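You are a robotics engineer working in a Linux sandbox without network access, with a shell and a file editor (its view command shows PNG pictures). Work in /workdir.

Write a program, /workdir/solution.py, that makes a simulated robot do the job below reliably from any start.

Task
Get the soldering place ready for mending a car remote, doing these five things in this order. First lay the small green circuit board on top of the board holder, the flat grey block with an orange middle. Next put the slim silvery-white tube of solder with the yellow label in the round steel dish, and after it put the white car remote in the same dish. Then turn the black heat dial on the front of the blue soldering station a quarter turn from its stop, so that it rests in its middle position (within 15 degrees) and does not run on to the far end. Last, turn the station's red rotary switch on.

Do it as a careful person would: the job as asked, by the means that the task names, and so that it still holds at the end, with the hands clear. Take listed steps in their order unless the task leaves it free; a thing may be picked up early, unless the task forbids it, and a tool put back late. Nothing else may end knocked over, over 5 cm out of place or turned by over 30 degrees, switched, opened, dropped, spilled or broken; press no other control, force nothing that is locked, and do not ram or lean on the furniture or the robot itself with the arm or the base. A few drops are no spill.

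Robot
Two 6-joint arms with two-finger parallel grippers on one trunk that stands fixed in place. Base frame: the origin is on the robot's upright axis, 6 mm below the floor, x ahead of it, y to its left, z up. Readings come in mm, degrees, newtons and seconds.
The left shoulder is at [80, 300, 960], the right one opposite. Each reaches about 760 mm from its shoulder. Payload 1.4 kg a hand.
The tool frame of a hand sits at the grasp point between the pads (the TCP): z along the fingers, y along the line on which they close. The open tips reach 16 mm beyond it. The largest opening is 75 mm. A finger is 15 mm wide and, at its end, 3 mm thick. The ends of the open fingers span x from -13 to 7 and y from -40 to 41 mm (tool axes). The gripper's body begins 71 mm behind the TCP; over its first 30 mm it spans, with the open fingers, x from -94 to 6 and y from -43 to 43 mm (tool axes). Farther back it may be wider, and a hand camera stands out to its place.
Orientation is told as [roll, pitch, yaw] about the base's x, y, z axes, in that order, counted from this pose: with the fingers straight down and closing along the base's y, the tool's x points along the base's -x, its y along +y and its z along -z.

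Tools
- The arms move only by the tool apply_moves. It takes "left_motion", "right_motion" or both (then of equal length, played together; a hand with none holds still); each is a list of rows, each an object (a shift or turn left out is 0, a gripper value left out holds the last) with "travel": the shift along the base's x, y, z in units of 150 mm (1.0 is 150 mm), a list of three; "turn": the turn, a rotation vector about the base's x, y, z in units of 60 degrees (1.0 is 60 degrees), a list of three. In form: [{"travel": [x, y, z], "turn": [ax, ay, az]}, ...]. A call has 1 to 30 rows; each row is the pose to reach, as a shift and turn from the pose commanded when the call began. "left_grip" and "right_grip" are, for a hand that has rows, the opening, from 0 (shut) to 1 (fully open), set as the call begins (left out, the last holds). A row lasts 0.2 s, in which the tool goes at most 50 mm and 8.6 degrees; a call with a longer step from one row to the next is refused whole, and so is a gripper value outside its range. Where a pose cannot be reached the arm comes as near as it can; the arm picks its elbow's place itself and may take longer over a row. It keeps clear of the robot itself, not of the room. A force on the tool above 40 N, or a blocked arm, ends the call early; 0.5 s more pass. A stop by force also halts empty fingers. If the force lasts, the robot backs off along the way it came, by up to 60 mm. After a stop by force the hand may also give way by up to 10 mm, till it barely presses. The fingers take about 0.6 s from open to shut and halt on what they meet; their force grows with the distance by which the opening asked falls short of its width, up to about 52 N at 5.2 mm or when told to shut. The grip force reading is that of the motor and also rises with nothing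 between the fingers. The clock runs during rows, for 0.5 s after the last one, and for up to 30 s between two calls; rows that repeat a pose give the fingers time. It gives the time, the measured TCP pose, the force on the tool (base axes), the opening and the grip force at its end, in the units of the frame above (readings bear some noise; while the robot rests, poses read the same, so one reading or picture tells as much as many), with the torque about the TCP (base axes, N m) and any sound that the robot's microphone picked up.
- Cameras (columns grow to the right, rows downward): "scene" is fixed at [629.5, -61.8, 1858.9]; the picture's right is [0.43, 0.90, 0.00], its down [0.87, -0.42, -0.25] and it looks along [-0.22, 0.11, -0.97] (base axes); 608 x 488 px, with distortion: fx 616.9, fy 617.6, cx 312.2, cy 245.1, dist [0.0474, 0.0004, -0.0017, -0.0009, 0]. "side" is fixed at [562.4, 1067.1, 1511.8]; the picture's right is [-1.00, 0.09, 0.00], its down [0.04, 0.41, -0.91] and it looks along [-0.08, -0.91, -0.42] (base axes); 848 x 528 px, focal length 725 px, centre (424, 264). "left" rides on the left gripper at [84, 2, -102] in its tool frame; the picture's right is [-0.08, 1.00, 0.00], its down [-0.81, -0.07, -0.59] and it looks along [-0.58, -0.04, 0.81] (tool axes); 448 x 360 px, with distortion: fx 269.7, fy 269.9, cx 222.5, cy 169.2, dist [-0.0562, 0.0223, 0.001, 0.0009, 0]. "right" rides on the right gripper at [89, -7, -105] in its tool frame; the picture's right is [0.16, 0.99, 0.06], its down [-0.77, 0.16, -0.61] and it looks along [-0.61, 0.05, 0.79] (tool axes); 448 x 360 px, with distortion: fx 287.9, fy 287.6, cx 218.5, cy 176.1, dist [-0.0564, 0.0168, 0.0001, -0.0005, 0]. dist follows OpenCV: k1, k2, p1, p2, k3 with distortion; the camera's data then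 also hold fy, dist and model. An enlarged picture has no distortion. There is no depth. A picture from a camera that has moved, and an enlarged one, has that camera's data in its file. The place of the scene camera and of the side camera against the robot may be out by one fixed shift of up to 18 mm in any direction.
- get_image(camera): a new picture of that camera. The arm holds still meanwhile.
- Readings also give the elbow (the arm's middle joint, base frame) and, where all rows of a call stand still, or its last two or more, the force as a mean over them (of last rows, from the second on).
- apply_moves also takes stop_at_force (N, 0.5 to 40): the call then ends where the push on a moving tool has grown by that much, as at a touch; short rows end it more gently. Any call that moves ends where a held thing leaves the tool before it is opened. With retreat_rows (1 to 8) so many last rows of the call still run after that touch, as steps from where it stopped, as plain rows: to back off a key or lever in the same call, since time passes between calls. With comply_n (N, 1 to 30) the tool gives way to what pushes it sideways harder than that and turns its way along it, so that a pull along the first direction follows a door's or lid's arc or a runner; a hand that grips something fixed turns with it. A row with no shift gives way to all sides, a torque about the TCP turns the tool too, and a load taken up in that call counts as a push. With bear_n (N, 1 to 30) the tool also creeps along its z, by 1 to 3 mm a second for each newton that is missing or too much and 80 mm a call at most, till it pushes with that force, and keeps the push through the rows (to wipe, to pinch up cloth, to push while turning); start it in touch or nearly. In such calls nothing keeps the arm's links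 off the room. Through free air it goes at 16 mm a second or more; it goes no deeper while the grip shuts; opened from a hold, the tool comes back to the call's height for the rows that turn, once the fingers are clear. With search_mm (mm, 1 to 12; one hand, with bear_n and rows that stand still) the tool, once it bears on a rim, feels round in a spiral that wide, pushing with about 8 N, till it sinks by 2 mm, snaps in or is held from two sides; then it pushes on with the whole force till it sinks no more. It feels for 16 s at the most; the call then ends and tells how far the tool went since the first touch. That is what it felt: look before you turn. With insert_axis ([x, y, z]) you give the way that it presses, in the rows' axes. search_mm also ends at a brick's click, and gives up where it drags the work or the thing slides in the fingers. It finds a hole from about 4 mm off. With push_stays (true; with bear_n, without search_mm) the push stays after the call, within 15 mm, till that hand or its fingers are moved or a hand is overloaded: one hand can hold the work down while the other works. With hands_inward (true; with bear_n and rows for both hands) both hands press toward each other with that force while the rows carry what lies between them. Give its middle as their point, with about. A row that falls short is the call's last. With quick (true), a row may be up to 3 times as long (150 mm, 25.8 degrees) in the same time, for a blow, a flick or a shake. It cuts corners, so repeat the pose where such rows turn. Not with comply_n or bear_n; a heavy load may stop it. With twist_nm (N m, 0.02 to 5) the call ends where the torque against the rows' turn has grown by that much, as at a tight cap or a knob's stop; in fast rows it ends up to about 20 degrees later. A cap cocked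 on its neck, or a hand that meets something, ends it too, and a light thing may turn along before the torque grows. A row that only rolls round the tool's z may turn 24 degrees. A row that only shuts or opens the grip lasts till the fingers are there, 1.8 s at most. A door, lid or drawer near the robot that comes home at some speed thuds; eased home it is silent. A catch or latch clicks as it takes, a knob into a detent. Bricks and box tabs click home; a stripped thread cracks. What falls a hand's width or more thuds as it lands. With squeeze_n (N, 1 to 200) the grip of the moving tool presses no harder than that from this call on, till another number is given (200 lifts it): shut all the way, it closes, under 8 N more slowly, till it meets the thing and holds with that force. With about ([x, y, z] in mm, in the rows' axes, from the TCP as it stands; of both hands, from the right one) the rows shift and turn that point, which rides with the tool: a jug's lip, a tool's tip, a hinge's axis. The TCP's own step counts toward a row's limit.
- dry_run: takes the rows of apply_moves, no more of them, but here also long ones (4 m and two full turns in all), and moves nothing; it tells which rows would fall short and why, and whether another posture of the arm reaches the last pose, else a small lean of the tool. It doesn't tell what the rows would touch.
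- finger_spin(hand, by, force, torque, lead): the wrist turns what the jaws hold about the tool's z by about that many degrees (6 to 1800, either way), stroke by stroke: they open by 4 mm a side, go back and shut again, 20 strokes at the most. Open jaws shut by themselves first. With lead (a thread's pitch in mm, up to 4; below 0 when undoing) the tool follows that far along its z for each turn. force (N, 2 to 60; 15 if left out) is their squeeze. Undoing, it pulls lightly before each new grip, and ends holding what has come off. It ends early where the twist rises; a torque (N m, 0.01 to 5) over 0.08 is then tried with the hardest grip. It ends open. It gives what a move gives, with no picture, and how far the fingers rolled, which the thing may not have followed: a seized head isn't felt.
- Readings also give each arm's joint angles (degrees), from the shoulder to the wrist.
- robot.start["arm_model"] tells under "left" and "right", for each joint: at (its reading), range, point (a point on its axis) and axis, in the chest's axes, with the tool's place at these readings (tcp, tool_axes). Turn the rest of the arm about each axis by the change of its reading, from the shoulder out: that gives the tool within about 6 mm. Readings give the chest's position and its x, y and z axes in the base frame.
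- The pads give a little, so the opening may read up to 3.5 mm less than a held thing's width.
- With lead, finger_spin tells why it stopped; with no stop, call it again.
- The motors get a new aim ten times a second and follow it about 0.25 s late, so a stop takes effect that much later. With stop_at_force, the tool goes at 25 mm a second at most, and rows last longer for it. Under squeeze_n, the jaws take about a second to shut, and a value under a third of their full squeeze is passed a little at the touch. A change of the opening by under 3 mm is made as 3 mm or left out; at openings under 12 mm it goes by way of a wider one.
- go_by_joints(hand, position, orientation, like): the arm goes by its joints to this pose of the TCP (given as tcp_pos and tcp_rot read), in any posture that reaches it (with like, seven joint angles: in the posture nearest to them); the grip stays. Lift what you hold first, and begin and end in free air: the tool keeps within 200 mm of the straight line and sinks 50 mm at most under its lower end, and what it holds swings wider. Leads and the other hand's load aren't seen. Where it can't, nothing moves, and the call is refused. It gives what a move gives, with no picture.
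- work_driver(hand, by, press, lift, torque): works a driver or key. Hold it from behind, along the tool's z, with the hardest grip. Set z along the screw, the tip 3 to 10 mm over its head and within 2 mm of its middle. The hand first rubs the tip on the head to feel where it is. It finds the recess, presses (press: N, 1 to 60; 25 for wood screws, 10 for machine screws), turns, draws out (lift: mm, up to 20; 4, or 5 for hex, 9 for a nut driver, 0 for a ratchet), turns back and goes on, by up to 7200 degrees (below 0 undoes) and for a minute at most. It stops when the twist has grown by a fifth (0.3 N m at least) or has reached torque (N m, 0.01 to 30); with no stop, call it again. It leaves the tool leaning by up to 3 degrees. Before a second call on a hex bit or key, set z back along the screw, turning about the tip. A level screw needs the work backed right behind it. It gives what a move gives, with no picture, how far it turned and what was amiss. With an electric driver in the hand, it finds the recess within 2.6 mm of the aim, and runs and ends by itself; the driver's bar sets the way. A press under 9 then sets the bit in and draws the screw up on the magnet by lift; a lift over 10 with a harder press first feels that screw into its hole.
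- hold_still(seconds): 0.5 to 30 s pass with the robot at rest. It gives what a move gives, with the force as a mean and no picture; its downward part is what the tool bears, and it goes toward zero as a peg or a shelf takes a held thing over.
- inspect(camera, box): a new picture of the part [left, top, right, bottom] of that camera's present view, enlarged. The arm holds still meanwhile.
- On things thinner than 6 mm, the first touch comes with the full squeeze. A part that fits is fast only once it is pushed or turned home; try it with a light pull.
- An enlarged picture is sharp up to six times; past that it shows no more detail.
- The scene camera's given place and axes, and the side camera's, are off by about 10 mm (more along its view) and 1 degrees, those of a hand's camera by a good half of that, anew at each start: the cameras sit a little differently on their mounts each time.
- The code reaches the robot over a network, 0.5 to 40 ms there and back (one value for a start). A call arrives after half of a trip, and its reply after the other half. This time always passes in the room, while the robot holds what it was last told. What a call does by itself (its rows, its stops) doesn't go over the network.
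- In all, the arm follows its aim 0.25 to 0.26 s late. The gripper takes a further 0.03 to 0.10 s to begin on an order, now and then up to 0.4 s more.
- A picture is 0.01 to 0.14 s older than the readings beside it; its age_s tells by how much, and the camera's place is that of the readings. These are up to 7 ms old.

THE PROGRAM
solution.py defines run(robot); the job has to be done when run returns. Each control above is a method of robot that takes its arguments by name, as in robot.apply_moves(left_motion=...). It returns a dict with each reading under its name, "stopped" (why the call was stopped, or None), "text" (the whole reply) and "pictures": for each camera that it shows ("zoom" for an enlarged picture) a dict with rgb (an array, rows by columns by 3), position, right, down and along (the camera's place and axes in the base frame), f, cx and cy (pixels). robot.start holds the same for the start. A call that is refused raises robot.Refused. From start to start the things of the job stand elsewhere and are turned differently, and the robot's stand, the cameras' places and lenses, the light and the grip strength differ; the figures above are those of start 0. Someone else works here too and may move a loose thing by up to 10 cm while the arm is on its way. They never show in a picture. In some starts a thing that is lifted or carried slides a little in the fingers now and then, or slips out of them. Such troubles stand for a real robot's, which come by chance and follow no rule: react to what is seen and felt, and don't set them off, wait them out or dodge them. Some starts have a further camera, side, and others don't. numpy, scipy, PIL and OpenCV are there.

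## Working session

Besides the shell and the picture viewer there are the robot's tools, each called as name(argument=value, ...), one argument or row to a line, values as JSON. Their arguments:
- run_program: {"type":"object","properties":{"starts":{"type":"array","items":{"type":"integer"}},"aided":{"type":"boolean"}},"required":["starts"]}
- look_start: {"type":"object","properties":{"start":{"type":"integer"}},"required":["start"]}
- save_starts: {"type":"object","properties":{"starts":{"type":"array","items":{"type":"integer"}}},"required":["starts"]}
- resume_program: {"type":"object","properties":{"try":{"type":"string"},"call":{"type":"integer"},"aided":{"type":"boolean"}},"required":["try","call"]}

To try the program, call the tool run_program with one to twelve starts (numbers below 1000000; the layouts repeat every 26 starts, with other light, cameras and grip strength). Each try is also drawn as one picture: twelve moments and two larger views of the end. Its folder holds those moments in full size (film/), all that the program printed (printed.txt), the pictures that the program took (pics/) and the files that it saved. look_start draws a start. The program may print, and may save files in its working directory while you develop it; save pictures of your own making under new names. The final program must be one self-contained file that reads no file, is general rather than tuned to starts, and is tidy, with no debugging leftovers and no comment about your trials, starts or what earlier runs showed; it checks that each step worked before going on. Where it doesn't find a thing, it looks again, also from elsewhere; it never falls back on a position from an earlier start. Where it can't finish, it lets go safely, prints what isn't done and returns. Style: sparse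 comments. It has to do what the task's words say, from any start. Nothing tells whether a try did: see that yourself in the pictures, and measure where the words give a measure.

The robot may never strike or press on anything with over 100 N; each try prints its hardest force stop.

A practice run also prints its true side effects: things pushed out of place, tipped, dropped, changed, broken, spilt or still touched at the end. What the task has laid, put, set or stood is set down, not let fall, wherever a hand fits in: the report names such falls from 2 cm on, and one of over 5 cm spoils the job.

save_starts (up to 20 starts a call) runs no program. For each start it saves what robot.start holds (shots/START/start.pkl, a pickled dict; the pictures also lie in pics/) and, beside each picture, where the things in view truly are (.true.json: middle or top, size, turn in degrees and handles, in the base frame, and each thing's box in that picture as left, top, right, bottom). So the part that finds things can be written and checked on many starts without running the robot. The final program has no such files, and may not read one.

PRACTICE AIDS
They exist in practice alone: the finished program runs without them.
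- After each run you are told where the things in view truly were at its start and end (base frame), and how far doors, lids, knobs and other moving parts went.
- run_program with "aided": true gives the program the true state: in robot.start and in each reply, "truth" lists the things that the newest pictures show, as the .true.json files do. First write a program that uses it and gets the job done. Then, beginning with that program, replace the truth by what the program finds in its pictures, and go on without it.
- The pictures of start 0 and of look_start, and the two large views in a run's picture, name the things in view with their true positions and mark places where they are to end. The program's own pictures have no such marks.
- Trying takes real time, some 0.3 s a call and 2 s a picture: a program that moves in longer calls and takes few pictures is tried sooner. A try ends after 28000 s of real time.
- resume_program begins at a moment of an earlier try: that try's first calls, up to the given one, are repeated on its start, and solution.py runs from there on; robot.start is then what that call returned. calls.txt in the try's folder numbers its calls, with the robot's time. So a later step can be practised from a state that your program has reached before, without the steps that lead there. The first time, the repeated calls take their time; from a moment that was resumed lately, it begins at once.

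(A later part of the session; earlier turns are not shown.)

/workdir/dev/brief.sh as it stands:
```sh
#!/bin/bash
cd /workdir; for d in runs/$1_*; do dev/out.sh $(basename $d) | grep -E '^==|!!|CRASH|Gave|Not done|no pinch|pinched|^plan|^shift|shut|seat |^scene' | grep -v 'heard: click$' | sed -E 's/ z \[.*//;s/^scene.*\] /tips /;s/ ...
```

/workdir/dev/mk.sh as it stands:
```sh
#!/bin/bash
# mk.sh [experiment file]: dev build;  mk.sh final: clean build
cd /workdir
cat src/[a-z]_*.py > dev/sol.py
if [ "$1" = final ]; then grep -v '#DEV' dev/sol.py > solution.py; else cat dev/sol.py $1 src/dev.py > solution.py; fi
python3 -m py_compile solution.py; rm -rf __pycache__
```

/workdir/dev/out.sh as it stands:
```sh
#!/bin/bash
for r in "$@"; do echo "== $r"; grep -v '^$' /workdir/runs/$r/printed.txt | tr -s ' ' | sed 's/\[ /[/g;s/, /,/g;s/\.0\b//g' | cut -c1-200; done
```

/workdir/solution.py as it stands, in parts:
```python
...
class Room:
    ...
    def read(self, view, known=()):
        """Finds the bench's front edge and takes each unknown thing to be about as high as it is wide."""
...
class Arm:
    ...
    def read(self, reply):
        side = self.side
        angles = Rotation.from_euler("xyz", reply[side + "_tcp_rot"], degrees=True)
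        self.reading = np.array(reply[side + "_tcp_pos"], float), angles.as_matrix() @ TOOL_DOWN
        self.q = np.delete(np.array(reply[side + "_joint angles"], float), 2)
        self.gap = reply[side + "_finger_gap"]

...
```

run_program(
  starts=[232,233,234,235,237,238,239,242,258,259,263,268],
)

```text
start 232: the program ran to its end; ended at 345 s after 184 calls; force stops 0; side effects: none; picture: runs/042_start232/film.png
truly, at the start (base frame, mm): remote circuit board middle [404.0, -110.0, 909.0], turned 48.0 degrees; board holder middle [537.0, -296.0, 919.0], turned 13.0 degrees; solder dispenser middle [547.0, -88.0, 915.0], turned 171.0 degrees; steel parts dish middle [492.0, 124.0, 928.0], turned 8.0 degrees; car remote middle [433.0, 0.0, 914.0], turned 26.0 degrees; soldering heat dial middle [708.0, 32.0, 937.0], turned to 0.0 degrees (shut 0.0, open 180.0); soldering station switch middle [711.0, -26.0, 937.0], turned to 0.0 degrees (shut 0.0, open 90.0); ultrasonic start key middle [489.0, 462.0, 977.0], slid to -0.0 (shut 0.0, open 3.0); service bench pliers drawer middle [557.0, -398.0, 797.0], slid to 0.0 (shut 0.0, open 320.0); sponge middle [409.0, 708.0, 924.0]; grimy lock cylinder middle [466.0, 258.0, 923.0], turned -12.0 degrees; ultrasonic cleaner lid middle [603.0, 529.0, 1062.0], turned to -0.0 degrees (shut 0.0, open 95.0); iron rest middle [673.0, -238.0, 936.0], turned -87.0 degrees; service bench drivers drawer middle [514.0, 346.0, 797.0], slid to 0.0 (shut 0.0, open 320.0); soldering iron middle [674.0, -253.0, 956.0], turned -87.0 degrees; grimy lock cylinder middle [557.0, 260.0, 923.0], turned 3.0 degrees
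truly, at the end (base frame, mm): remote circuit board middle [536.0, -298.0, 929.0], turned 13.0 degrees; board holder middle [537.0, -296.0, 919.0], turned 13.0 degrees; solder dispenser middle [501.0, 114.0, 929.0], turned -137.0 degrees; steel parts dish middle [492.0, 124.0, 928.0], turned 8.0 degrees; car remote middle [472.0, 145.0, 928.0], turned 45.0 degrees; soldering heat dial middle [708.0, 32.0, 937.0], turned to 90.2 degrees (shut 0.0, open 180.0); soldering station switch middle [711.0, -26.0, 937.0], turned to 90.0 degrees (shut 0.0, open 90.0); ultrasonic start key middle [489.0, 462.0, 977.0], slid to -0.0 (shut 0.0, open 3.0); grimy lock cylinder middle [466.0, 258.0, 923.0], turned -12.0 degrees; ultrasonic cleaner lid middle [603.0, 529.0, 1062.0], turned to -0.0 degrees (shut 0.0, open 95.0); service bench drivers drawer middle [514.0, 346.0, 797.0], slid to 0.0 (shut 0.0, open 320.0); grimy lock cylinder middle [557.0, 260.0, 923.0], turned 3.0 degrees; service bench pliers drawer middle [557.0, -398.0, 797.0], slid to 0.0 (shut 0.0, open 320.0)
truly, parts that move: soldering heat dial turns from 0 (shut) to 180 (open) degrees: 0 at the start, 0 to 90.2 on the way, 90.2 at the end; soldering station switch turns from 0 (shut) to 90 (open) degrees: 0 at the start, 0 to 90 on the way, 90 at the end; ultrasonic start key slides from 0 (shut) to 3 (open) mm: -0 at the start, -0 to -0 on the way, -0 at the end; service bench pliers drawer slides from 0 (shut) to 320 (open) mm: 0 at the start, 0 to 0 on the way, 0 at the end; ultrasonic cleaner lid turns from 0 (shut) to 95 (open) degrees: -0 at the start, -0 to -0 on the way, -0 at the end; service bench drivers drawer slides from 0 (shut) to 320 (open) mm: 0 at the start, 0 to 0 on the way, 0 at the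 end; shell one drawer slides from 0 (shut) to 110 (open) mm: 0 at the start, 0 to 0 on the way, 0 at the end; shell two drawer slides from 0 (shut) to 110 (open) mm: 0 at the start, 0 to 0 on the way, 0 at the end

start 233: the program ran to its end; ended at 374 s after 204 calls; force stops 0; side effects: none; picture: runs/042_start233/film.png
truly, at the start (base frame, mm): remote circuit board middle [406.0, 1.0, 895.0], turned -115.0 degrees; board holder middle [498.0, -189.0, 903.0], turned -154.0 degrees; solder dispenser middle [501.0, 84.0, 901.0], turned -173.0 degrees; steel parts dish middle [517.0, 213.0, 916.0], turned -86.0 degrees; car remote middle [385.0, 200.0, 900.0], turned -93.0 degrees; soldering heat dial middle [691.0, 96.0, 923.0], turned to 0.0 degrees (shut 0.0, open 180.0); soldering station switch middle [688.0, 38.0, 923.0], turned to 0.0 degrees (shut 0.0, open 90.0); grimy lock cylinder middle [483.0, 343.0, 909.0], turned 95.0 degrees; ultrasonic start key middle [521.0, 548.0, 963.0], slid to -0.0 (shut 0.0, open 3.0); service bench drivers drawer middle [533.0, 430.0, 782.0], slid to 0.0 (shut 0.0, open 320.0); soldering iron lead middle [572.0, 85.0, 900.0]; drill press guard middle [500.0, -728.0, 998.0], turned to 0.0 degrees (shut 0.0, open 110.0); service bench pliers drawer middle [493.0, -314.0, 782.0], slid to 0.0 (shut 0.0, open 320.0); drill press chuck middle [556.0, -726.0, 1116.0], turned to 0.0 degrees (shut 0.0, open 360.0); drill press switch middle [496.0, -722.0, 1263.0], turned to 0.0 degrees (shut 0.0, open 90.0)
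truly, at the end (base frame, mm): remote circuit board middle [498.0, -189.0, 912.0], turned -154.0 degrees; board holder middle [498.0, -189.0, 903.0], turned -154.0 degrees; solder dispenser middle [516.0, 241.0, 915.0], turned 165.0 degrees; steel parts dish middle [515.0, 226.0, 914.0], turned -87.0 degrees; car remote middle [508.0, 200.0, 914.0], turned -12.0 degrees; soldering heat dial middle [691.0, 97.0, 923.0], turned to 89.5 degrees (shut 0.0, open 180.0); soldering station switch middle [687.0, 39.0, 923.0], turned to 88.1 degrees (shut 0.0, open 90.0); grimy lock cylinder middle [483.0, 343.0, 909.0], turned 95.0 degrees; drill press guard middle [500.0, -728.0, 998.0], turned to 0.0 degrees (shut 0.0, open 110.0); service bench pliers drawer middle [493.0, -314.0, 782.0], slid to 0.0 (shut 0.0, open 320.0); drill press chuck middle [556.0, -726.0, 1116.0], turned to 0.0 degrees (shut 0.0, open 360.0); drill press switch middle [496.0, -722.0, 1263.0], turned to 0.0 degrees (shut 0.0, open 90.0)
truly, parts that move: soldering heat dial turns from 0 (shut) to 180 (open) degrees: 0 at the start, 0 to 89.5 on the way, 89.5 at the end; soldering station switch turns from 0 (shut) to 90 (open) degrees: 0 at the start, 0 to 88.1 on the way, 88.1 at the end; ultrasonic start key slides from 0 (shut) to 3 (open) mm: -0 at the start, -0 to -0 on the way, -0 at the end; service bench drivers drawer slides from 0 (shut) to 320 (open) mm: 0 at the start, 0 to 0 on the way, 0 at the end; drill press guard turns from 0 (shut) to 110 (open) degrees: 0 at the start, 0 to 0 on the way, 0 at the end; service bench pliers drawer slides from 0 (shut) to 320 (open) mm: 0 at the start, 0 to 0 on the way, 0 at the end; drill press chuck turns from 0 (shut) to 360 (open) degrees: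 0 at the start, 0 to 0 on the way, 0 at the end; drill press switch turns from 0 (shut) to 90 (open) degrees: 0 at the start, 0 to 0 on the way, 0 at the end

start 234: the program ran to its end; ended at 350 s after 185 calls; force stops 0; side effects: none; picture: runs/042_start234/film.png
truly, at the start (base frame, mm): remote circuit board middle [496.0, -139.0, 907.0], turned 94.0 degrees; board holder middle [462.0, -231.0, 917.0], turned -39.0 degrees; solder dispenser middle [492.0, -69.0, 914.0], turned -175.0 degrees; steel parts dish middle [526.0, 208.0, 927.0], turned -172.0 degrees; car remote middle [455.0, 69.0, 913.0], turned 43.0 degrees; soldering heat dial middle [741.0, 95.0, 936.0], turned to 0.0 degrees (shut 0.0, open 180.0); soldering station switch middle [741.0, 37.0, 936.0], turned to 0.0 degrees (shut 0.0, open 90.0); grimy lock cylinder middle [433.0, 392.0, 922.0], turned 4.0 degrees; service bench pliers drawer middle [564.0, -325.0, 795.0], slid to 0.0 (shut 0.0, open 320.0); service bench drivers drawer middle [567.0, 420.0, 795.0], slid to 0.0 (shut 0.0, open 320.0); grimy lock cylinder middle [603.0, 353.0, 922.0], turned 16.0 degrees; soldering iron lead middle [629.0, 85.0, 913.0]; iron rest middle [690.0, -173.0, 935.0], turned -90.0 degrees; soldering iron middle [690.0, -188.0, 955.0], turned -90.0 degrees
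truly, at the end (base frame, mm): remote circuit board middle [462.0, -230.0, 927.0], turned 142.0 degrees; board holder middle [462.0, -231.0, 917.0], turned -39.0 degrees; solder dispenser middle [528.0, 221.0, 928.0], turned 165.0 degrees; steel parts dish middle [526.0, 208.0, 927.0], turned -172.0 degrees; car remote middle [516.0, 181.0, 927.0], turned 3.0 degrees; soldering heat dial middle [741.0, 95.0, 936.0], turned to 90.1 degrees (shut 0.0, open 180.0); soldering station switch middle [741.0, 37.0, 936.0], turned to 90.0 degrees (shut 0.0, open 90.0); grimy lock cylinder middle [433.0, 392.0, 922.0], turned 4.0 degrees; grimy lock cylinder middle [603.0, 353.0, 922.0], turned 16.0 degrees; drill press guard middle [592.0, -738.0, 1011.0], turned to 0.0 degrees (shut 0.0, open 110.0)
truly, parts that move: soldering heat dial turns from 0 (shut) to 180 (open) degrees: 0 at the start, 0 to 96 on the way, 90.1 at the end; soldering station switch turns from 0 (shut) to 90 (open) degrees: 0 at the start, 0 to 90 on the way, 90 at the end; service bench pliers drawer slides from 0 (shut) to 320 (open) mm: 0 at the start, 0 to 0 on the way, 0 at the end; service bench drivers drawer slides from 0 (shut) to 320 (open) mm: 0 at the start, 0 to 0 on the way, 0 at the end; drill press guard turns from 0 (shut) to 110 (open) degrees: 0 at the start, 0 to 0 on the way, 0 at the end; ultrasonic cleaner lid turns from 0 (shut) to 95 (open) degrees: -0 at the start, -0 to -0 on the way, -0 at the end; ultrasonic start key slides from 0 (shut) to 3 (open) mm: -0 at the start, -0 to -0 on the way, -0 at the end

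start 235: the program ran to its end; ended at 438 s after 235 calls; force stops 0; side effects: none; picture: runs/042_start235/film.png
truly, at the start (base frame, mm): remote circuit board middle [413.0, -120.0, 895.0], turned -157.0 degrees; board holder middle [438.0, -243.0, 905.0], turned 87.0 degrees; solder dispenser middle [582.0, -24.0, 902.0], turned 29.0 degrees; steel parts dish middle [543.0, 255.0, 918.0], turned 39.0 degrees; car remote middle [388.0, 201.0, 900.0], turned 55.0 degrees; soldering heat dial middle [700.0, 175.0, 924.0], turned to 0.0 degrees (shut 0.0, open 180.0); soldering station switch middle [704.0, 117.0, 924.0], turned to 0.0 degrees (shut 0.0, open 90.0); grimy lock cylinder middle [440.0, 414.0, 910.0], turned 85.0 degrees; service bench pliers drawer middle [554.0, -257.0, 783.0], slid to 0.0 (shut 0.0, open 320.0); grimy lock cylinder middle [427.0, 491.0, 910.0], turned -14.0 degrees; soldering iron lead middle [587.0, 151.0, 901.0]; service bench drivers drawer middle [502.0, 487.0, 783.0], slid to 0.0 (shut 0.0, open 320.0); iron rest middle [668.0, -96.0, 923.0], turned -86.0 degrees; soldering iron middle [669.0, -111.0, 943.0], turned -86.0 degrees
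truly, at the end (base frame, mm): remote circuit board middle [437.0, -241.0, 916.0], turned -93.0 degrees; board holder middle [438.0, -243.0, 905.0], turned 87.0 degrees; solder dispenser middle [558.0, 285.0, 919.0], turned 69.0 degrees; steel parts dish middle [545.0, 288.0, 917.0], turned 35.0 degrees; car remote middle [520.0, 308.0, 915.0], turned 60.0 degrees; soldering heat dial middle [685.0, 176.0, 924.0], turned to 90.0 degrees (shut 0.0, open 180.0); soldering station switch middle [686.0, 118.0, 924.0], turned to 88.2 degrees (shut 0.0, open 90.0); grimy lock cylinder middle [427.0, 491.0, 910.0], turned -14.0 degrees; grimy lock cylinder middle [440.0, 414.0, 910.0], turned 85.0 degrees; ultrasonic cleaner lid middle [588.0, 670.0, 1048.0], turned to -0.0 degrees (shut 0.0, open 95.0); drill press guard middle [612.0, -667.0, 999.0], turned to 0.0 degrees (shut 0.0, open 110.0)
truly, parts that move: soldering heat dial turns from 0 (shut) to 180 (open) degrees: 0 at the start, 0 to 90 on the way, 90 at the end; soldering station switch turns from 0 (shut) to 90 (open) degrees: 0 at the start, 0 to 88.2 on the way, 88.2 at the end; service bench pliers drawer slides from 0 (shut) to 320 (open) mm: 0 at the start, 0 to 0 on the way, 0 at the end; service bench drivers drawer slides from 0 (shut) to 320 (open) mm: 0 at the start, 0 to 0 on the way, 0 at the end; ultrasonic cleaner lid turns from 0 (shut) to 95 (open) degrees: -0 at the start, -0 to -0 on the way, -0 at the end; drill press guard turns from 0 (shut) to 110 (open) degrees: 0 at the start, 0 to 0 on the way, 0 at the end; shell one drawer slides from 0 (shut) to 110 (open) mm: 0 at the start, 0 to 0 on the way, 0 at the end; drill press chuck turns from 0 (shut) to 360 (open) degrees: 0 at the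 start, 0 to 0 on the way, 0 at the end

start 237: the program ran to its end; ended at 420 s after 227 calls; force stops 0; side effects: none; picture: runs/042_start237/film.png
truly, at the start (base frame, mm): remote circuit board middle [409.0, 50.0, 901.0], turned 109.0 degrees; board holder middle [578.0, -173.0, 910.0], turned -78.0 degrees; solder dispenser middle [542.0, -26.0, 907.0], turned 96.0 degrees; steel parts dish middle [588.0, 249.0, 924.0], turned 79.0 degrees; car remote middle [424.0, 116.0, 906.0], turned 102.0 degrees; soldering heat dial middle [708.0, 169.0, 929.0], turned to 0.0 degrees (shut 0.0, open 180.0); soldering station switch middle [713.0, 111.0, 929.0], turned to 0.0 degrees (shut 0.0, open 90.0); grimy lock cylinder middle [440.0, 391.0, 915.0], turned 49.0 degrees; grimy lock cylinder middle [467.0, 464.0, 915.0], turned 35.0 degrees; service bench pliers drawer middle [565.0, -264.0, 788.0], slid to 0.0 (shut 0.0, open 320.0); service bench drivers drawer middle [509.0, 479.0, 788.0], slid to 0.0 (shut 0.0, open 320.0); soldering iron lead middle [600.0, 146.0, 906.0]; ultrasonic start key middle [480.0, 595.0, 969.0], slid to -0.0 (shut 0.0, open 3.0); iron rest middle [678.0, -102.0, 928.0], turned -86.0 degrees; soldering iron middle [680.0, -117.0, 948.0], turned -86.0 degrees
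truly, at the end (base frame, mm): remote circuit board middle [580.0, -172.0, 920.0], turned 102.0 degrees; board holder middle [578.0, -173.0, 910.0], turned -78.0 degrees; solder dispenser middle [608.0, 296.0, 923.0], turned 150.0 degrees; steel parts dish middle [603.0, 280.0, 923.0], turned 75.0 degrees; car remote middle [592.0, 260.0, 924.0], turned 149.0 degrees; soldering heat dial middle [708.0, 170.0, 929.0], turned to 89.3 degrees (shut 0.0, open 180.0); soldering station switch middle [712.0, 112.0, 929.0], turned to 88.5 degrees (shut 0.0, open 90.0); grimy lock cylinder middle [440.0, 391.0, 915.0], turned 49.0 degrees; grimy lock cylinder middle [467.0, 464.0, 915.0], turned 35.0 degrees; ultrasonic start key middle [480.0, 595.0, 969.0], slid to -0.0 (shut 0.0, open 3.0); sponge middle [396.0, 839.0, 915.0]; ultrasonic cleaner lid middle [594.0, 664.0, 1054.0], turned to -0.0 degrees (shut 0.0, open 95.0); drill press guard middle [626.0, -673.0, 1004.0], turned to 0.0 degrees (shut 0.0, open 110.0)
truly, parts that move: soldering heat dial turns from 0 (shut) to 180 (open) degrees: 0 at the start, 0 to 89.3 on the way, 89.3 at the end; soldering station switch turns from 0 (shut) to 90 (open) degrees: 0 at the start, 0 to 88.6 on the way, 88.5 at the end; service bench pliers drawer slides from 0 (shut) to 320 (open) mm: 0 at the start, 0 to 0 on the way, 0 at the end; service bench drivers drawer slides from 0 (shut) to 320 (open) mm: 0 at the start, 0 to 0 on the way, 0 at the end; ultrasonic start key slides from 0 (shut) to 3 (open) mm: -0 at the start, -0 to -0 on the way, -0 at the end; ultrasonic cleaner lid turns from 0 (shut) to 95 (open) degrees: -0 at the start, -0 to -0 on the way, -0 at the end; shell one drawer slides from 0 (shut) to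 110 (open) mm: 0 at the start, 0 to 0 on the way, 0 at the end; drill press guard turns from 0 (shut) to 110 (open) degrees: 0 at the start, 0 to 0 on the way, 0 at the end

start 238: the program ran to its end; ended at 460 s after 228 calls; force stops 0; side effects: none; picture: runs/042_start238/film.png
truly, at the start (base frame, mm): remote circuit board middle [424.0, -105.0, 906.0], turned 81.0 degrees; board holder middle [492.0, -327.0, 915.0], turned 89.0 degrees; solder dispenser middle [527.0, -136.0, 912.0], turned 2.0 degrees; steel parts dish middle [603.0, 69.0, 927.0], turned -51.0 degrees; car remote middle [415.0, 33.0, 911.0], turned 146.0 degrees; soldering heat dial middle [730.0, 25.0, 934.0], turned to 0.0 degrees (shut 0.0, open 180.0); soldering station switch middle [729.0, -33.0, 934.0], turned to 0.0 degrees (shut 0.0, open 90.0); grimy lock cylinder middle [500.0, 254.0, 920.0], turned -55.0 degrees; grimy lock cylinder middle [556.0, 219.0, 920.0], turned 22.0 degrees; service bench drivers drawer middle [561.0, 353.0, 794.0], slid to 0.0 (shut 0.0, open 320.0); service bench pliers drawer middle [548.0, -392.0, 794.0], slid to 0.0 (shut 0.0, open 320.0); ultrasonic start key middle [543.0, 470.0, 974.0], slid to -0.0 (shut 0.0, open 3.0); iron rest middle [675.0, -242.0, 933.0], turned -91.0 degrees; soldering iron middle [675.0, -257.0, 953.0], turned -91.0 degrees; soldering iron lead middle [619.0, 15.0, 911.0]
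truly, at the end (base frame, mm): remote circuit board middle [492.0, -328.0, 924.0], turned 89.0 degrees; board holder middle [492.0, -327.0, 915.0], turned 89.0 degrees; solder dispenser middle [611.0, 53.0, 929.0], turned 22.0 degrees; steel parts dish middle [602.0, 67.0, 928.0], turned -57.0 degrees; car remote middle [600.0, 93.0, 930.0], turned -170.0 degrees; soldering heat dial middle [730.0, 25.0, 934.0], turned to 91.1 degrees (shut 0.0, open 180.0); soldering station switch middle [729.0, -33.0, 934.0], turned to 90.0 degrees (shut 0.0, open 90.0); ultrasonic start key middle [543.0, 470.0, 974.0], slid to -0.0 (shut 0.0, open 3.0); grimy lock cylinder middle [500.0, 254.0, 920.0], turned -55.0 degrees; service bench pliers drawer middle [548.0, -392.0, 794.0], slid to 0.0 (shut 0.0, open 320.0); ultrasonic cleaner lid middle [663.0, 528.0, 1059.0], turned to -0.0 degrees (shut 0.0, open 95.0); service bench drivers drawer middle [561.0, 353.0, 794.0], slid to 0.0 (shut 0.0, open 320.0); grimy lock cylinder middle [556.0, 219.0, 920.0], turned 22.0 degrees
truly, parts that move: soldering heat dial turns from 0 (shut) to 180 (open) degrees: 0 at the start, 0 to 93.9 on the way, 91.1 at the end; soldering station switch turns from 0 (shut) to 90 (open) degrees: 0 at the start, 0 to 90 on the way, 90 at the end; service bench drivers drawer slides from 0 (shut) to 320 (open) mm: 0 at the start, 0 to 0 on the way, 0 at the end; service bench pliers drawer slides from 0 (shut) to 320 (open) mm: 0 at the start, 0 to 0 on the way, 0 at the end; ultrasonic start key slides from 0 (shut) to 3 (open) mm: -0 at the start, -0 to -0 on the way, -0 at the end; ultrasonic cleaner lid turns from 0 (shut) to 95 (open) degrees: -0 at the start, -0 to -0 on the way, -0 at the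 end; shell one drawer slides from 0 (shut) to 110 (open) mm: 0 at the start, 0 to 0 on the way, 0 at the end; shell two drawer slides from 0 (shut) to 110 (open) mm: 0 at the start, 0 to 0 on the way, 0 at the end

start 239: the program ran to its end; ended at 322 s after 172 calls; force stops 0; side effects: none; picture: runs/042_start239/film.png
truly, at the start (base frame, mm): remote circuit board middle [379.0, -99.0, 894.0], turned 35.0 degrees; board holder middle [439.0, -383.0, 903.0], turned 47.0 degrees; solder dispenser middle [482.0, -127.0, 900.0], turned -18.0 degrees; steel parts dish middle [424.0, 161.0, 913.0], turned 86.0 degrees; car remote middle [401.0, 28.0, 899.0], turned 64.0 degrees; soldering heat dial middle [697.0, 49.0, 922.0], turned to 0.0 degrees (shut 0.0, open 180.0); soldering station switch middle [691.0, -9.0, 922.0], turned to 0.0 degrees (shut 0.0, open 90.0); grimy lock cylinder middle [479.0, 336.0, 908.0], turned 25.0 degrees; grimy lock cylinder middle [567.0, 323.0, 908.0], turned -13.0 degrees; service bench drivers drawer middle [554.0, 389.0, 782.0], slid to 0.0 (shut 0.0, open 320.0); service bench pliers drawer middle [481.0, -352.0, 782.0], slid to 0.0 (shut 0.0, open 320.0); drill press guard middle [469.0, -766.0, 997.0], turned to 0.0 degrees (shut 0.0, open 110.0); soldering iron lead middle [583.0, 52.0, 899.0]; drill press chuck middle [525.0, -766.0, 1115.0], turned to 0.0 degrees (shut 0.0, open 360.0); drill press switch middle [466.0, -760.0, 1262.0], turned to 0.0 degrees (shut 0.0, open 90.0); ultrasonic cleaner lid middle [670.0, 556.0, 1047.0], turned to -0.0 degrees (shut 0.0, open 95.0)
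truly, at the end (base frame, mm): remote circuit board middle [439.0, -383.0, 912.0], turned 47.0 degrees; board holder middle [439.0, -383.0, 903.0], turned 47.0 degrees; solder dispenser middle [431.0, 152.0, 914.0], turned 30.0 degrees; steel parts dish middle [424.0, 161.0, 913.0], turned 86.0 degrees; car remote middle [409.0, 186.0, 913.0], turned -148.0 degrees; soldering heat dial middle [697.0, 50.0, 922.0], turned to 89.0 degrees (shut 0.0, open 180.0); soldering station switch middle [691.0, -8.0, 922.0], turned to 88.0 degrees (shut 0.0, open 90.0); grimy lock cylinder middle [479.0, 336.0, 908.0], turned 25.0 degrees; drill press guard middle [469.0, -766.0, 997.0], turned to 0.0 degrees (shut 0.0, open 110.0); service bench pliers drawer middle [481.0, -352.0, 782.0], slid to 0.0 (shut 0.0, open 320.0); drill press chuck middle [525.0, -766.0, 1115.0], turned to 0.0 degrees (shut 0.0, open 360.0); grimy lock cylinder middle [567.0, 323.0, 908.0], turned -13.0 degrees; drill press switch middle [466.0, -760.0, 1262.0], turned to 0.0 degrees (shut 0.0, open 90.0)
truly, parts that move: soldering heat dial turns from 0 (shut) to 180 (open) degrees: 0 at the start, 0 to 89.5 on the way, 89 at the end; soldering station switch turns from 0 (shut) to 90 (open) degrees: 0 at the start, 0 to 88 on the way, 88 at the end; service bench drivers drawer slides from 0 (shut) to 320 (open) mm: 0 at the start, 0 to 0 on the way, 0 at the end; service bench pliers drawer slides from 0 (shut) to 320 (open) mm: 0 at the start, 0 to 0 on the way, 0 at the end; drill press guard turns from 0 (shut) to 110 (open) degrees: 0 at the start, 0 to 0 on the way, 0 at the end; drill press chuck turns from 0 (shut) to 360 (open) degrees: 0 at the start, 0 to 0 on the way, 0 at the end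; drill press switch turns from 0 (shut) to 90 (open) degrees: 0 at the start, 0 to 0 on the way, 0 at the end; ultrasonic cleaner lid turns from 0 (shut) to 95 (open) degrees: -0 at the start, -0 to -0 on the way, -0 at the end

start 242: the program ran to its end; ended at 342 s after 178 calls; force stops 0; side effects: none; picture: runs/042_start242/film.png
truly, at the start (base frame, mm): remote circuit board middle [395.0, -152.0, 902.0], turned 59.0 degrees; board holder middle [430.0, -260.0, 912.0], turned 162.0 degrees; solder dispenser middle [433.0, -30.0, 909.0], turned -25.0 degrees; steel parts dish middle [540.0, 185.0, 923.0], turned -81.0 degrees; car remote middle [439.0, 53.0, 908.0], turned -104.0 degrees; soldering heat dial middle [732.0, 65.0, 931.0], turned to 0.0 degrees (shut 0.0, open 180.0); soldering station switch middle [728.0, 7.0, 931.0], turned to 0.0 degrees (shut 0.0, open 90.0); grimy lock cylinder middle [485.0, 411.0, 917.0], turned 52.0 degrees; service bench pliers drawer middle [524.0, -340.0, 790.0], slid to 0.0 (shut 0.0, open 320.0); grimy lock cylinder middle [608.0, 346.0, 917.0], turned 47.0 degrees; service bench drivers drawer middle [583.0, 403.0, 790.0], slid to 0.0 (shut 0.0, open 320.0); iron rest middle [661.0, -198.0, 930.0], turned -94.0 degrees; soldering iron middle [660.0, -213.0, 950.0], turned -95.0 degrees; soldering iron lead middle [629.0, 59.0, 908.0]
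truly, at the end (base frame, mm): remote circuit board middle [430.0, -260.0, 921.0], turned -18.0 degrees; board holder middle [430.0, -260.0, 912.0], turned 162.0 degrees; solder dispenser middle [540.0, 197.0, 923.0], turned 1.0 degrees; steel parts dish middle [540.0, 185.0, 922.0], turned -81.0 degrees; car remote middle [545.0, 158.0, 922.0], turned 3.0 degrees; soldering heat dial middle [732.0, 66.0, 931.0], turned to 90.0 degrees (shut 0.0, open 180.0); soldering station switch middle [727.0, 8.0, 931.0], turned to 90.0 degrees (shut 0.0, open 90.0); grimy lock cylinder middle [485.0, 411.0, 917.0], turned 52.0 degrees; drill press guard middle [521.0, -754.0, 1006.0], turned to 0.0 degrees (shut 0.0, open 110.0); service bench pliers drawer middle [524.0, -340.0, 790.0], slid to 0.0 (shut 0.0, open 320.0); grimy lock cylinder middle [608.0, 346.0, 917.0], turned 47.0 degrees; drill press chuck middle [577.0, -753.0, 1123.0], turned to 0.0 degrees (shut 0.0, open 360.0)
truly, parts that move: soldering heat dial turns from 0 (shut) to 180 (open) degrees: 0 at the start, 0 to 90 on the way, 90 at the end; soldering station switch turns from 0 (shut) to 90 (open) degrees: 0 at the start, 0 to 90 on the way, 90 at the end; service bench pliers drawer slides from 0 (shut) to 320 (open) mm: 0 at the start, 0 to 0 on the way, 0 at the end; service bench drivers drawer slides from 0 (shut) to 320 (open) mm: 0 at the start, 0 to 0 on the way, 0 at the end; drill press guard turns from 0 (shut) to 110 (open) degrees: 0 at the start, 0 to 0 on the way, 0 at the end; drill press chuck turns from 0 (shut) to 360 (open) degrees: 0 at the start, 0 to 0 on the way, 0 at the end; ultrasonic cleaner lid turns from 0 (shut) to 95 (open) degrees: -0 at the start, -0 to -0 on the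 way, -0 at the end; ultrasonic start key slides from 0 (shut) to 3 (open) mm: -0 at the start, -0 to -0 on the way, -0 at the end

start 258: the program ran to its end; ended at 337 s after 182 calls; force stops 0; side effects: none; picture: runs/042_start258/film.png
truly, at the start (base frame, mm): remote circuit board middle [404.0, -110.0, 909.0], turned 48.0 degrees; board holder middle [537.0, -296.0, 919.0], turned 13.0 degrees; solder dispenser middle [547.0, -88.0, 915.0], turned 171.0 degrees; steel parts dish middle [492.0, 124.0, 928.0], turned 8.0 degrees; car remote middle [433.0, 0.0, 914.0], turned 26.0 degrees; soldering heat dial middle [708.0, 32.0, 937.0], turned to 0.0 degrees (shut 0.0, open 180.0); soldering station switch middle [711.0, -26.0, 937.0], turned to 0.0 degrees (shut 0.0, open 90.0); ultrasonic start key middle [489.0, 462.0, 977.0], slid to -0.0 (shut 0.0, open 3.0); service bench pliers drawer middle [557.0, -398.0, 797.0], slid to 0.0 (shut 0.0, open 320.0); grimy lock cylinder middle [466.0, 258.0, 923.0], turned -12.0 degrees; sponge middle [409.0, 708.0, 924.0]; ultrasonic cleaner lid middle [603.0, 529.0, 1062.0], turned to -0.0 degrees (shut 0.0, open 95.0); iron rest middle [673.0, -238.0, 936.0], turned -87.0 degrees; service bench drivers drawer middle [514.0, 346.0, 797.0], slid to 0.0 (shut 0.0, open 320.0); soldering iron middle [674.0, -253.0, 956.0], turned -87.0 degrees; grimy lock cylinder middle [557.0, 260.0, 923.0], turned 3.0 degrees
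truly, at the end (base frame, mm): remote circuit board middle [536.0, -296.0, 929.0], turned 13.0 degrees; board holder middle [537.0, -296.0, 919.0], turned 13.0 degrees; solder dispenser middle [499.0, 113.0, 929.0], turned -152.0 degrees; steel parts dish middle [492.0, 124.0, 928.0], turned 8.0 degrees; car remote middle [479.0, 148.0, 928.0], turned 30.0 degrees; soldering heat dial middle [708.0, 32.0, 937.0], turned to 90.4 degrees (shut 0.0, open 180.0); soldering station switch middle [711.0, -26.0, 937.0], turned to 90.0 degrees (shut 0.0, open 90.0); ultrasonic start key middle [489.0, 462.0, 977.0], slid to -0.0 (shut 0.0, open 3.0); sponge middle [409.0, 708.0, 924.0]; grimy lock cylinder middle [466.0, 258.0, 923.0], turned -12.0 degrees; ultrasonic cleaner lid middle [603.0, 529.0, 1062.0], turned to -0.0 degrees (shut 0.0, open 95.0); service bench drivers drawer middle [514.0, 346.0, 797.0], slid to 0.0 (shut 0.0, open 320.0); grimy lock cylinder middle [557.0, 260.0, 923.0], turned 3.0 degrees; service bench pliers drawer middle [557.0, -398.0, 797.0], slid to 0.0 (shut 0.0, open 320.0)
truly, parts that move: soldering heat dial turns from 0 (shut) to 180 (open) degrees: 0 at the start, 0 to 90.4 on the way, 90.4 at the end; soldering station switch turns from 0 (shut) to 90 (open) degrees: 0 at the start, 0 to 90 on the way, 90 at the end; ultrasonic start key slides from 0 (shut) to 3 (open) mm: -0 at the start, -0 to -0 on the way, -0 at the end; service bench pliers drawer slides from 0 (shut) to 320 (open) mm: 0 at the start, 0 to 0 on the way, 0 at the end; ultrasonic cleaner lid turns from 0 (shut) to 95 (open) degrees: -0 at the start, -0 to -0 on the way, -0 at the end; service bench drivers drawer slides from 0 (shut) to 320 (open) mm: 0 at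 the start, 0 to 0 on the way, 0 at the end; shell one drawer slides from 0 (shut) to 110 (open) mm: 0 at the start, 0 to 0 on the way, 0 at the end; shell two drawer slides from 0 (shut) to 110 (open) mm: 0 at the start, 0 to 0 on the way, 0 at the end

start 259: the program ran to its end; ended at 395 s after 213 calls; force stops 0; side effects: none; picture: runs/042_start259/film.png
truly, at the start (base frame, mm): remote circuit board middle [406.0, 1.0, 895.0], turned -115.0 degrees; board holder middle [498.0, -189.0, 903.0], turned -154.0 degrees; solder dispenser middle [501.0, 84.0, 901.0], turned -173.0 degrees; steel parts dish middle [517.0, 213.0, 916.0], turned -86.0 degrees; car remote middle [385.0, 200.0, 900.0], turned -93.0 degrees; soldering heat dial middle [691.0, 96.0, 923.0], turned to 0.0 degrees (shut 0.0, open 180.0); soldering station switch middle [688.0, 38.0, 923.0], turned to 0.0 degrees (shut 0.0, open 90.0); grimy lock cylinder middle [483.0, 343.0, 909.0], turned 95.0 degrees; grimy lock cylinder middle [496.0, 424.0, 909.0], turned 26.0 degrees; service bench drivers drawer middle [533.0, 430.0, 782.0], slid to 0.0 (shut 0.0, open 320.0); soldering iron lead middle [572.0, 85.0, 900.0]; drill press guard middle [500.0, -728.0, 998.0], turned to 0.0 degrees (shut 0.0, open 110.0); service bench pliers drawer middle [493.0, -314.0, 782.0], slid to 0.0 (shut 0.0, open 320.0); drill press chuck middle [556.0, -726.0, 1116.0], turned to 0.0 degrees (shut 0.0, open 360.0); drill press switch middle [496.0, -722.0, 1263.0], turned to 0.0 degrees (shut 0.0, open 90.0)
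truly, at the end (base frame, mm): remote circuit board middle [499.0, -188.0, 912.0], turned -154.0 degrees; board holder middle [498.0, -189.0, 903.0], turned -154.0 degrees; solder dispenser middle [472.0, 217.0, 915.0], turned 172.0 degrees; steel parts dish middle [476.0, 227.0, 914.0], turned -93.0 degrees; car remote middle [476.0, 260.0, 914.0], turned 175.0 degrees; soldering heat dial middle [691.0, 97.0, 923.0], turned to 89.3 degrees (shut 0.0, open 180.0); soldering station switch middle [687.0, 39.0, 923.0], turned to 89.0 degrees (shut 0.0, open 90.0); grimy lock cylinder middle [496.0, 424.0, 909.0], turned 26.0 degrees; grimy lock cylinder middle [483.0, 343.0, 909.0], turned 95.0 degrees; drill press guard middle [500.0, -728.0, 998.0], turned to 0.0 degrees (shut 0.0, open 110.0); service bench pliers drawer middle [493.0, -314.0, 782.0], slid to 0.0 (shut 0.0, open 320.0); drill press chuck middle [556.0, -726.0, 1116.0], turned to 0.0 degrees (shut 0.0, open 360.0); drill press switch middle [496.0, -722.0, 1263.0], turned to 0.0 degrees (shut 0.0, open 90.0); ultrasonic cleaner lid middle [642.0, 602.0, 1048.0], turned to -0.0 degrees (shut 0.0, open 95.0)
truly, parts that move: soldering heat dial turns from 0 (shut) to 180 (open) degrees: 0 at the start, 0 to 89.3 on the way, 89.3 at the end; soldering station switch turns from 0 (shut) to 90 (open) degrees: 0 at the start, 0 to 89 on the way, 89 at the end; service bench drivers drawer slides from 0 (shut) to 320 (open) mm: 0 at the start, 0 to 0 on the way, 0 at the end; drill press guard turns from 0 (shut) to 110 (open) degrees: 0 at the start, 0 to 0 on the way, 0 at the end; service bench pliers drawer slides from 0 (shut) to 320 (open) mm: 0 at the start, 0 to 0 on the way, 0 at the end;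 drill press chuck turns from 0 (shut) to 360 (open) degrees: 0 at the start, 0 to 0 on the way, 0 at the end; drill press switch turns from 0 (shut) to 90 (open) degrees: 0 at the start, 0 to 0 on the way, 0 at the end; ultrasonic cleaner lid turns from 0 (shut) to 95 (open) degrees: -0 at the start, -0 to -0 on the way, -0 at the end

start 263: the program ran to its end; ended at 484 s after 262 calls; force stops 0; side effects: none; picture: runs/042_start263/film.png
truly, at the start (base frame, mm): remote circuit board middle [409.0, 50.0, 901.0], turned 109.0 degrees; board holder middle [578.0, -173.0, 910.0], turned -78.0 degrees; solder dispenser middle [542.0, -26.0, 907.0], turned 96.0 degrees; steel parts dish middle [588.0, 249.0, 924.0], turned 79.0 degrees; car remote middle [424.0, 116.0, 906.0], turned 102.0 degrees; soldering heat dial middle [708.0, 169.0, 929.0], turned to 0.0 degrees (shut 0.0, open 180.0); soldering station switch middle [713.0, 111.0, 929.0], turned to 0.0 degrees (shut 0.0, open 90.0); grimy lock cylinder middle [440.0, 391.0, 915.0], turned 49.0 degrees; grimy lock cylinder middle [467.0, 464.0, 915.0], turned 35.0 degrees; service bench pliers drawer middle [565.0, -264.0, 788.0], slid to 0.0 (shut 0.0, open 320.0); service bench drivers drawer middle [509.0, 479.0, 788.0], slid to 0.0 (shut 0.0, open 320.0); soldering iron lead middle [600.0, 146.0, 906.0]; ultrasonic start key middle [480.0, 595.0, 969.0], slid to -0.0 (shut 0.0, open 3.0); iron rest middle [678.0, -102.0, 928.0], turned -86.0 degrees; soldering iron middle [680.0, -117.0, 948.0], turned -86.0 degrees
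truly, at the end (base frame, mm): remote circuit board middle [575.0, -173.0, 920.0], turned 102.0 degrees; board holder middle [578.0, -173.0, 910.0], turned -78.0 degrees; solder dispenser middle [605.0, 294.0, 923.0], turned 162.0 degrees; steel parts dish middle [602.0, 276.0, 923.0], turned 73.0 degrees; car remote middle [599.0, 254.0, 924.0], turned 162.0 degrees; soldering heat dial middle [708.0, 169.0, 929.0], turned to 89.2 degrees (shut 0.0, open 180.0); soldering station switch middle [712.0, 111.0, 929.0], turned to 88.8 degrees (shut 0.0, open 90.0); grimy lock cylinder middle [440.0, 391.0, 915.0], turned 49.0 degrees; grimy lock cylinder middle [467.0, 464.0, 915.0], turned 35.0 degrees; ultrasonic start key middle [480.0, 595.0, 969.0], slid to -0.0 (shut 0.0, open 3.0); sponge middle [396.0, 839.0, 915.0]; ultrasonic cleaner lid middle [594.0, 664.0, 1054.0], turned to -0.0 degrees (shut 0.0, open 95.0); drill press guard middle [626.0, -673.0, 1004.0], turned to 0.0 degrees (shut 0.0, open 110.0)
truly, parts that move: soldering heat dial turns from 0 (shut) to 180 (open) degrees: 0 at the start, 0 to 89.2 on the way, 89.2 at the end; soldering station switch turns from 0 (shut) to 90 (open) degrees: 0 at the start, 0 to 88.8 on the way, 88.8 at the end; service bench pliers drawer slides from 0 (shut) to 320 (open) mm: 0 at the start, 0 to 0 on the way, 0 at the end; service bench drivers drawer slides from 0 (shut) to 320 (open) mm: 0 at the start, 0 to 0 on the way, 0 at the end; ultrasonic start key slides from 0 (shut) to 3 (open) mm: -0 at the start, -0 to -0 on the way, -0 at the end; ultrasonic cleaner lid turns from 0 (shut) to 95 (open) degrees: -0 at the start, -0 to -0 on the way, -0 at the end; drill press guard turns from 0 (shut) to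 110 (open) degrees: 0 at the start, 0 to 0 on the way, 0 at the end; strike five drawer slides from 0 (shut) to 110 (open) mm: 0 at the start, 0 to 0 on the way, 0 at the end

start 268: the program ran to its end; ended at 348 s after 186 calls; force stops 0; side effects: none; picture: runs/042_start268/film.png
truly, at the start (base frame, mm): remote circuit board middle [395.0, -152.0, 902.0], turned 59.0 degrees; board holder middle [430.0, -260.0, 912.0], turned 162.0 degrees; solder dispenser middle [433.0, -30.0, 909.0], turned -25.0 degrees; steel parts dish middle [540.0, 185.0, 923.0], turned -81.0 degrees; car remote middle [439.0, 53.0, 908.0], turned -104.0 degrees; soldering heat dial middle [732.0, 65.0, 931.0], turned to 0.0 degrees (shut 0.0, open 180.0); soldering station switch middle [728.0, 7.0, 931.0], turned to 0.0 degrees (shut 0.0, open 90.0); grimy lock cylinder middle [485.0, 411.0, 917.0], turned 52.0 degrees; service bench pliers drawer middle [524.0, -340.0, 790.0], slid to 0.0 (shut 0.0, open 320.0); grimy lock cylinder middle [608.0, 346.0, 917.0], turned 47.0 degrees; service bench drivers drawer middle [583.0, 403.0, 790.0], slid to 0.0 (shut 0.0, open 320.0); iron rest middle [661.0, -198.0, 930.0], turned -94.0 degrees; soldering iron middle [660.0, -213.0, 950.0], turned -95.0 degrees; soldering iron lead middle [629.0, 59.0, 908.0]
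truly, at the end (base frame, mm): remote circuit board middle [429.0, -261.0, 921.0], turned -18.0 degrees; board holder middle [430.0, -260.0, 912.0], turned 162.0 degrees; solder dispenser middle [540.0, 199.0, 923.0], turned 1.0 degrees; steel parts dish middle [540.0, 185.0, 922.0], turned -81.0 degrees; car remote middle [540.0, 159.0, 922.0], turned 2.0 degrees; soldering heat dial middle [732.0, 65.0, 931.0], turned to 90.0 degrees (shut 0.0, open 180.0); soldering station switch middle [727.0, 8.0, 931.0], turned to 90.0 degrees (shut 0.0, open 90.0); grimy lock cylinder middle [485.0, 411.0, 917.0], turned 52.0 degrees; drill press guard middle [521.0, -754.0, 1006.0], turned to 0.0 degrees (shut 0.0, open 110.0); service bench pliers drawer middle [524.0, -340.0, 790.0], slid to 0.0 (shut 0.0, open 320.0); grimy lock cylinder middle [608.0, 346.0, 917.0], turned 47.0 degrees; drill press chuck middle [577.0, -753.0, 1123.0], turned to 0.0 degrees (shut 0.0, open 360.0)
truly, parts that move: soldering heat dial turns from 0 (shut) to 180 (open) degrees: 0 at the start, 0 to 90 on the way, 90 at the end; soldering station switch turns from 0 (shut) to 90 (open) degrees: 0 at the start, 0 to 90 on the way, 90 at the end; service bench pliers drawer slides from 0 (shut) to 320 (open) mm: 0 at the start, 0 to 0 on the way, 0 at the end; service bench drivers drawer slides from 0 (shut) to 320 (open) mm: 0 at the start, 0 to 0 on the way, 0 at the end; drill press guard turns from 0 (shut) to 110 (open) degrees: 0 at the start, 0 to 0 on the way, 0 at the end; drill press chuck turns from 0 (shut) to 360 (open) degrees: 0 at the start, 0 to 0 on the way, 0 at the end; ultrasonic cleaner lid turns from 0 (shut) to 95 (open) degrees: -0 at the start, -0 to -0 on the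 way, -0 at the end; ultrasonic start key slides from 0 (shut) to 3 (open) mm: -0 at the start, -0 to -0 on the way, -0 at the end
```

```bash
cd /workdir && dev/brief.sh 042 | cut -c1-700
```

```text
== 042_start232;tips 2;board right 6; shut 24.8;tube right 21; shut 15.4;remote left 10; shut 31.5; pinched 28.3; pinched 35.3;
== 042_start233;tips 2;board right 9; shut 25;tube left 6; shut 15.4;remote left 7; shut 31.2;sh [0 20 0] 0; shut 4.8; pinched 8.4; pinched 9.4;
== 042_start234;tips 2;board right 24; shut 42.9;tube left 18; shut 15.4;remote left 13; shut 32; pinched 28.2; pinched 36.2;
== 042_start235;tips 2;board right 0; shut 25;tube left 55; shut 15.4;remote left 12;remote left 12; shut 31.4;sh [0 38 0] 2; shut 3.1; pinched 9.3; pinched 7.6; pinched 9.8;
== 042_start237;tips 2;board right 40; shut 42.9; seat [-0 -1 0] [-0.2 -3.1 0 ] [57.3 40.3] width 44 52 -0.5;tube left 24; shut 15.6;remote left 9;remote left 9; shut 31.7;sh [19 33 0] 0; shut 2.6; pinched 7.8; pinched 9.9;
== 042_start238;tips 2;board right 23; shut 42.8;tube left 42; shut 15.1;remote left 34; shut 32.2;sh [-113 65 0] 0; shut 4.9; pinched 28.3; pinched 36.2;sh [109 -64 0] 0; shut 5.6;
== 042_start239;tips 2;board right 0; shut 25;tube right 9; shut 15.4;remote left 8; shut 31.2; pinched 7.2; pinched 9.8;
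== 042_start242;tips 2;board right 0; shut 24.9;tube left 4; shut 15.4;remote left 11; shut 31.5; pinched 28.2; pinched 35.4;
== 042_start258;tips 2;board right 6; shut 24.8;tube right 25; shut 15.1;remote left 8; shut 31.3; pinched 28.1; pinched 35.3;
== 042_start259;tips 2;board right 3; shut 24.9;tube left 6; shut 15.4;remote left 12;remote left 12; shut 31.3;sh [-33 19 0] 0; shut 2.6; pinched 9; pinched 9.9;
== 042_start263;tips 2;board right 37; shut 42.9; seat [0 -1 0] [-0.9 -3.1 0 ] [57 40.3] width 44 37 -0.5; seat [0 -1 0] [-0.9 -3.1 0 ] [57 40.3] width 44 37.2 -0.5; seat [-0 -1 0] [-0.9 -3.1 0 ] [57 40.3] width 44 35.4 -0.5; seat [-0 -1 0] [-0.9 -3.1 0 ] [57 40.3] width 44 37.4 -0.5;tube left 27;tube left 27; shut 15.4;remote left 12; shut 31.9;sh [19 33 0] 0; shut 4.6; pinched 7.7; pinched 9.7;
== 042_start268;tips 2;board right 0; shut 25.1;tube left 4; shut 15.2;remote left 8; shut 31.5; pinched 27.4; pinched 35;
```

```bash
cd /workdir; dev/mk.sh final && wc solution.py && grep -n -i -E "DEV|truth|pickle|open\(|checkpoint|trial|earlier|imwrite|\.save|sleep" solution.py; grep -n "print(" solution.py; awk 'length>135' solution.py | wc -l; python3 -m pyflakes solution.py 2>&1 | head; sed -n 1,45p solution.py; grep -n -E '(^|\s)# ' solution.py | grep -v -- '-----' | cut -c1-170
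```

```text
 1879 11001 95683 solution.py
1860:            print("Gave up:", trouble)
1876:            print("Not done:", ", ".join(name for name, *_ in steps[done:]))
0
python3.13: No module named pyflakes
"""Gets the soldering place ready: board on holder, solder and remote in dish, dial to middle, switch on.

Lengths are in mm and angles in degrees. Arms and cameras are first calibrated against each other by
matching the bench's wood grain between their pictures; all later work is done in that common frame.
"""
import itertools
from collections import Counter, namedtuple

import cv2
import numpy as np
from scipy import ndimage
from scipy.optimize import least_squares, minimize
from scipy.spatial.transform import Rotation

SIDES = {"left": 1, "right": -1}
UP = np.array([0.0, 0.0, 1.0])
TOOL_DOWN = np.diag([-1.0, 1.0, -1.0])
UPPER_ARM, FOREARM, WRIST, HAND, FINGER_OFFSET, ELBOW_BEND = 264.0, 252.2, 74.0, 166.3, 44.0, 13.76
JOINT_LOW = np.array([-148.0, -88, 2, -88, 2, -118])
JOINT_HIGH = np.array([173.0, 118, 175, 88, 178, 118])
JOINT_LAG = np.array([0.17, 0.7, 0.42, 0.42, 0.22, 0.22])
JOINT_SLACK = np.array([0.05, 0.08, 0.08, 0.1, 0.1, 0.2])
JOINT_EASE = np.array([0.1, 0.12, 0.25, 0.45, 0.6, 0.0])
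JOINT_STIFFNESS = np.array([80.0, 80, 80, 10, 10, 10])
SHOULDER_UP = np.array([0.0, -1, 0, 0, 0, 0])
PARKED = np.array([-52.0, -7, 95, 76, 90, 0])
FULL_GAP, TIP = 75.0, 16.0
BENCH_GUESS = 900.0
WOOD_TINT = np.array([0.0, 0.145, 0.215])


class Trouble(Exception):
    """A step cannot be finished."""


# ---------------------------------------------------------------- geometry

def turn(vector):
    return Rotation.from_rotvec(np.array(vector, float), degrees=True).as_matrix()


def about(axis, angle):
    c, s = np.cos(np.radians(angle)), np.sin(np.radians(angle))
    k = "xyz".index(axis)
    i, j = (k + 1) % 3, (k + 2) % 3
387:            if name == "machines":  # their polished walls mirror the wood
427:    STRETCHED = 42.0  # with the elbow straighter than this, only a steady motion keeps the tool's height
502:            if not rows:  # the leads are taken up first, so that all joints set off together
1504:            if base.hollow or not seen:  # a hand may see the dish nearly edge-on
1799:                if stroke.ends:  # jaws that slipped off the ends and shut would throw the knob a detent too far
1805:        if arm.gap < stroke.span - 5:  # shut on nothing: reach deeper next time
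```

```bash
cd /workdir && python3 - <<'EOF'
import ast,builtins,symtable,re
src=open('solution.py').read();t=ast.parse(src)
top=symtable.symtable(src,'s','exec');G={s.get_name() for s in top.get_symbols() if s.is_assigned() or s.is_imported() or s.is_namespace()}
def walk(tb):
    for s in tb.get_symbols():
        if s.is_global() and s.get_name() not in G and not hasattr(builtins,s.get_name()): print('undefined',tb.get_name(),s.get_name())
    for c in tb.get_children(): walk(c)
walk(top)
for f in ast.walk(t):
    if isinstance(f,ast.FunctionDef):
        st={n.id for n in ast.walk(f) if isinstance(n,ast.Name) and isinstance(n.ctx,ast.Store)}|{a.arg for a in f.args.args}
        ld={n.id for n in ast.walk(f) if isinstance(n,ast.Name) and isinstance(n.ctx,ast.Load)}
        u=st-ld-{'_','self'}
        if u: print('unused local',f.name,u)
        if len(re.findall(r'\b'+f.name+r'\b',src))<2: print('unused def',f.name)
for g in G:
    if len(re.findall(r'\b'+g+r'\b',src))<2: print('unused global',g)
EOF
cp solution.py data/final_043.py; md5sum solution.py; python3 -c "print([(s,s%26) for s in [245,246,247,248,249,250,251,255,262,270,279,345]])"
```

```text
unused local fit {'sized'}
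3ab86991e5d58f25df94fe77bf092ae1  solution.py
[(245, 11), (246, 12), (247, 13), (248, 14), (249, 15), (250, 16), (251, 17), (255, 21), (262, 2), (270, 10), (279, 19), (345, 7)]
```

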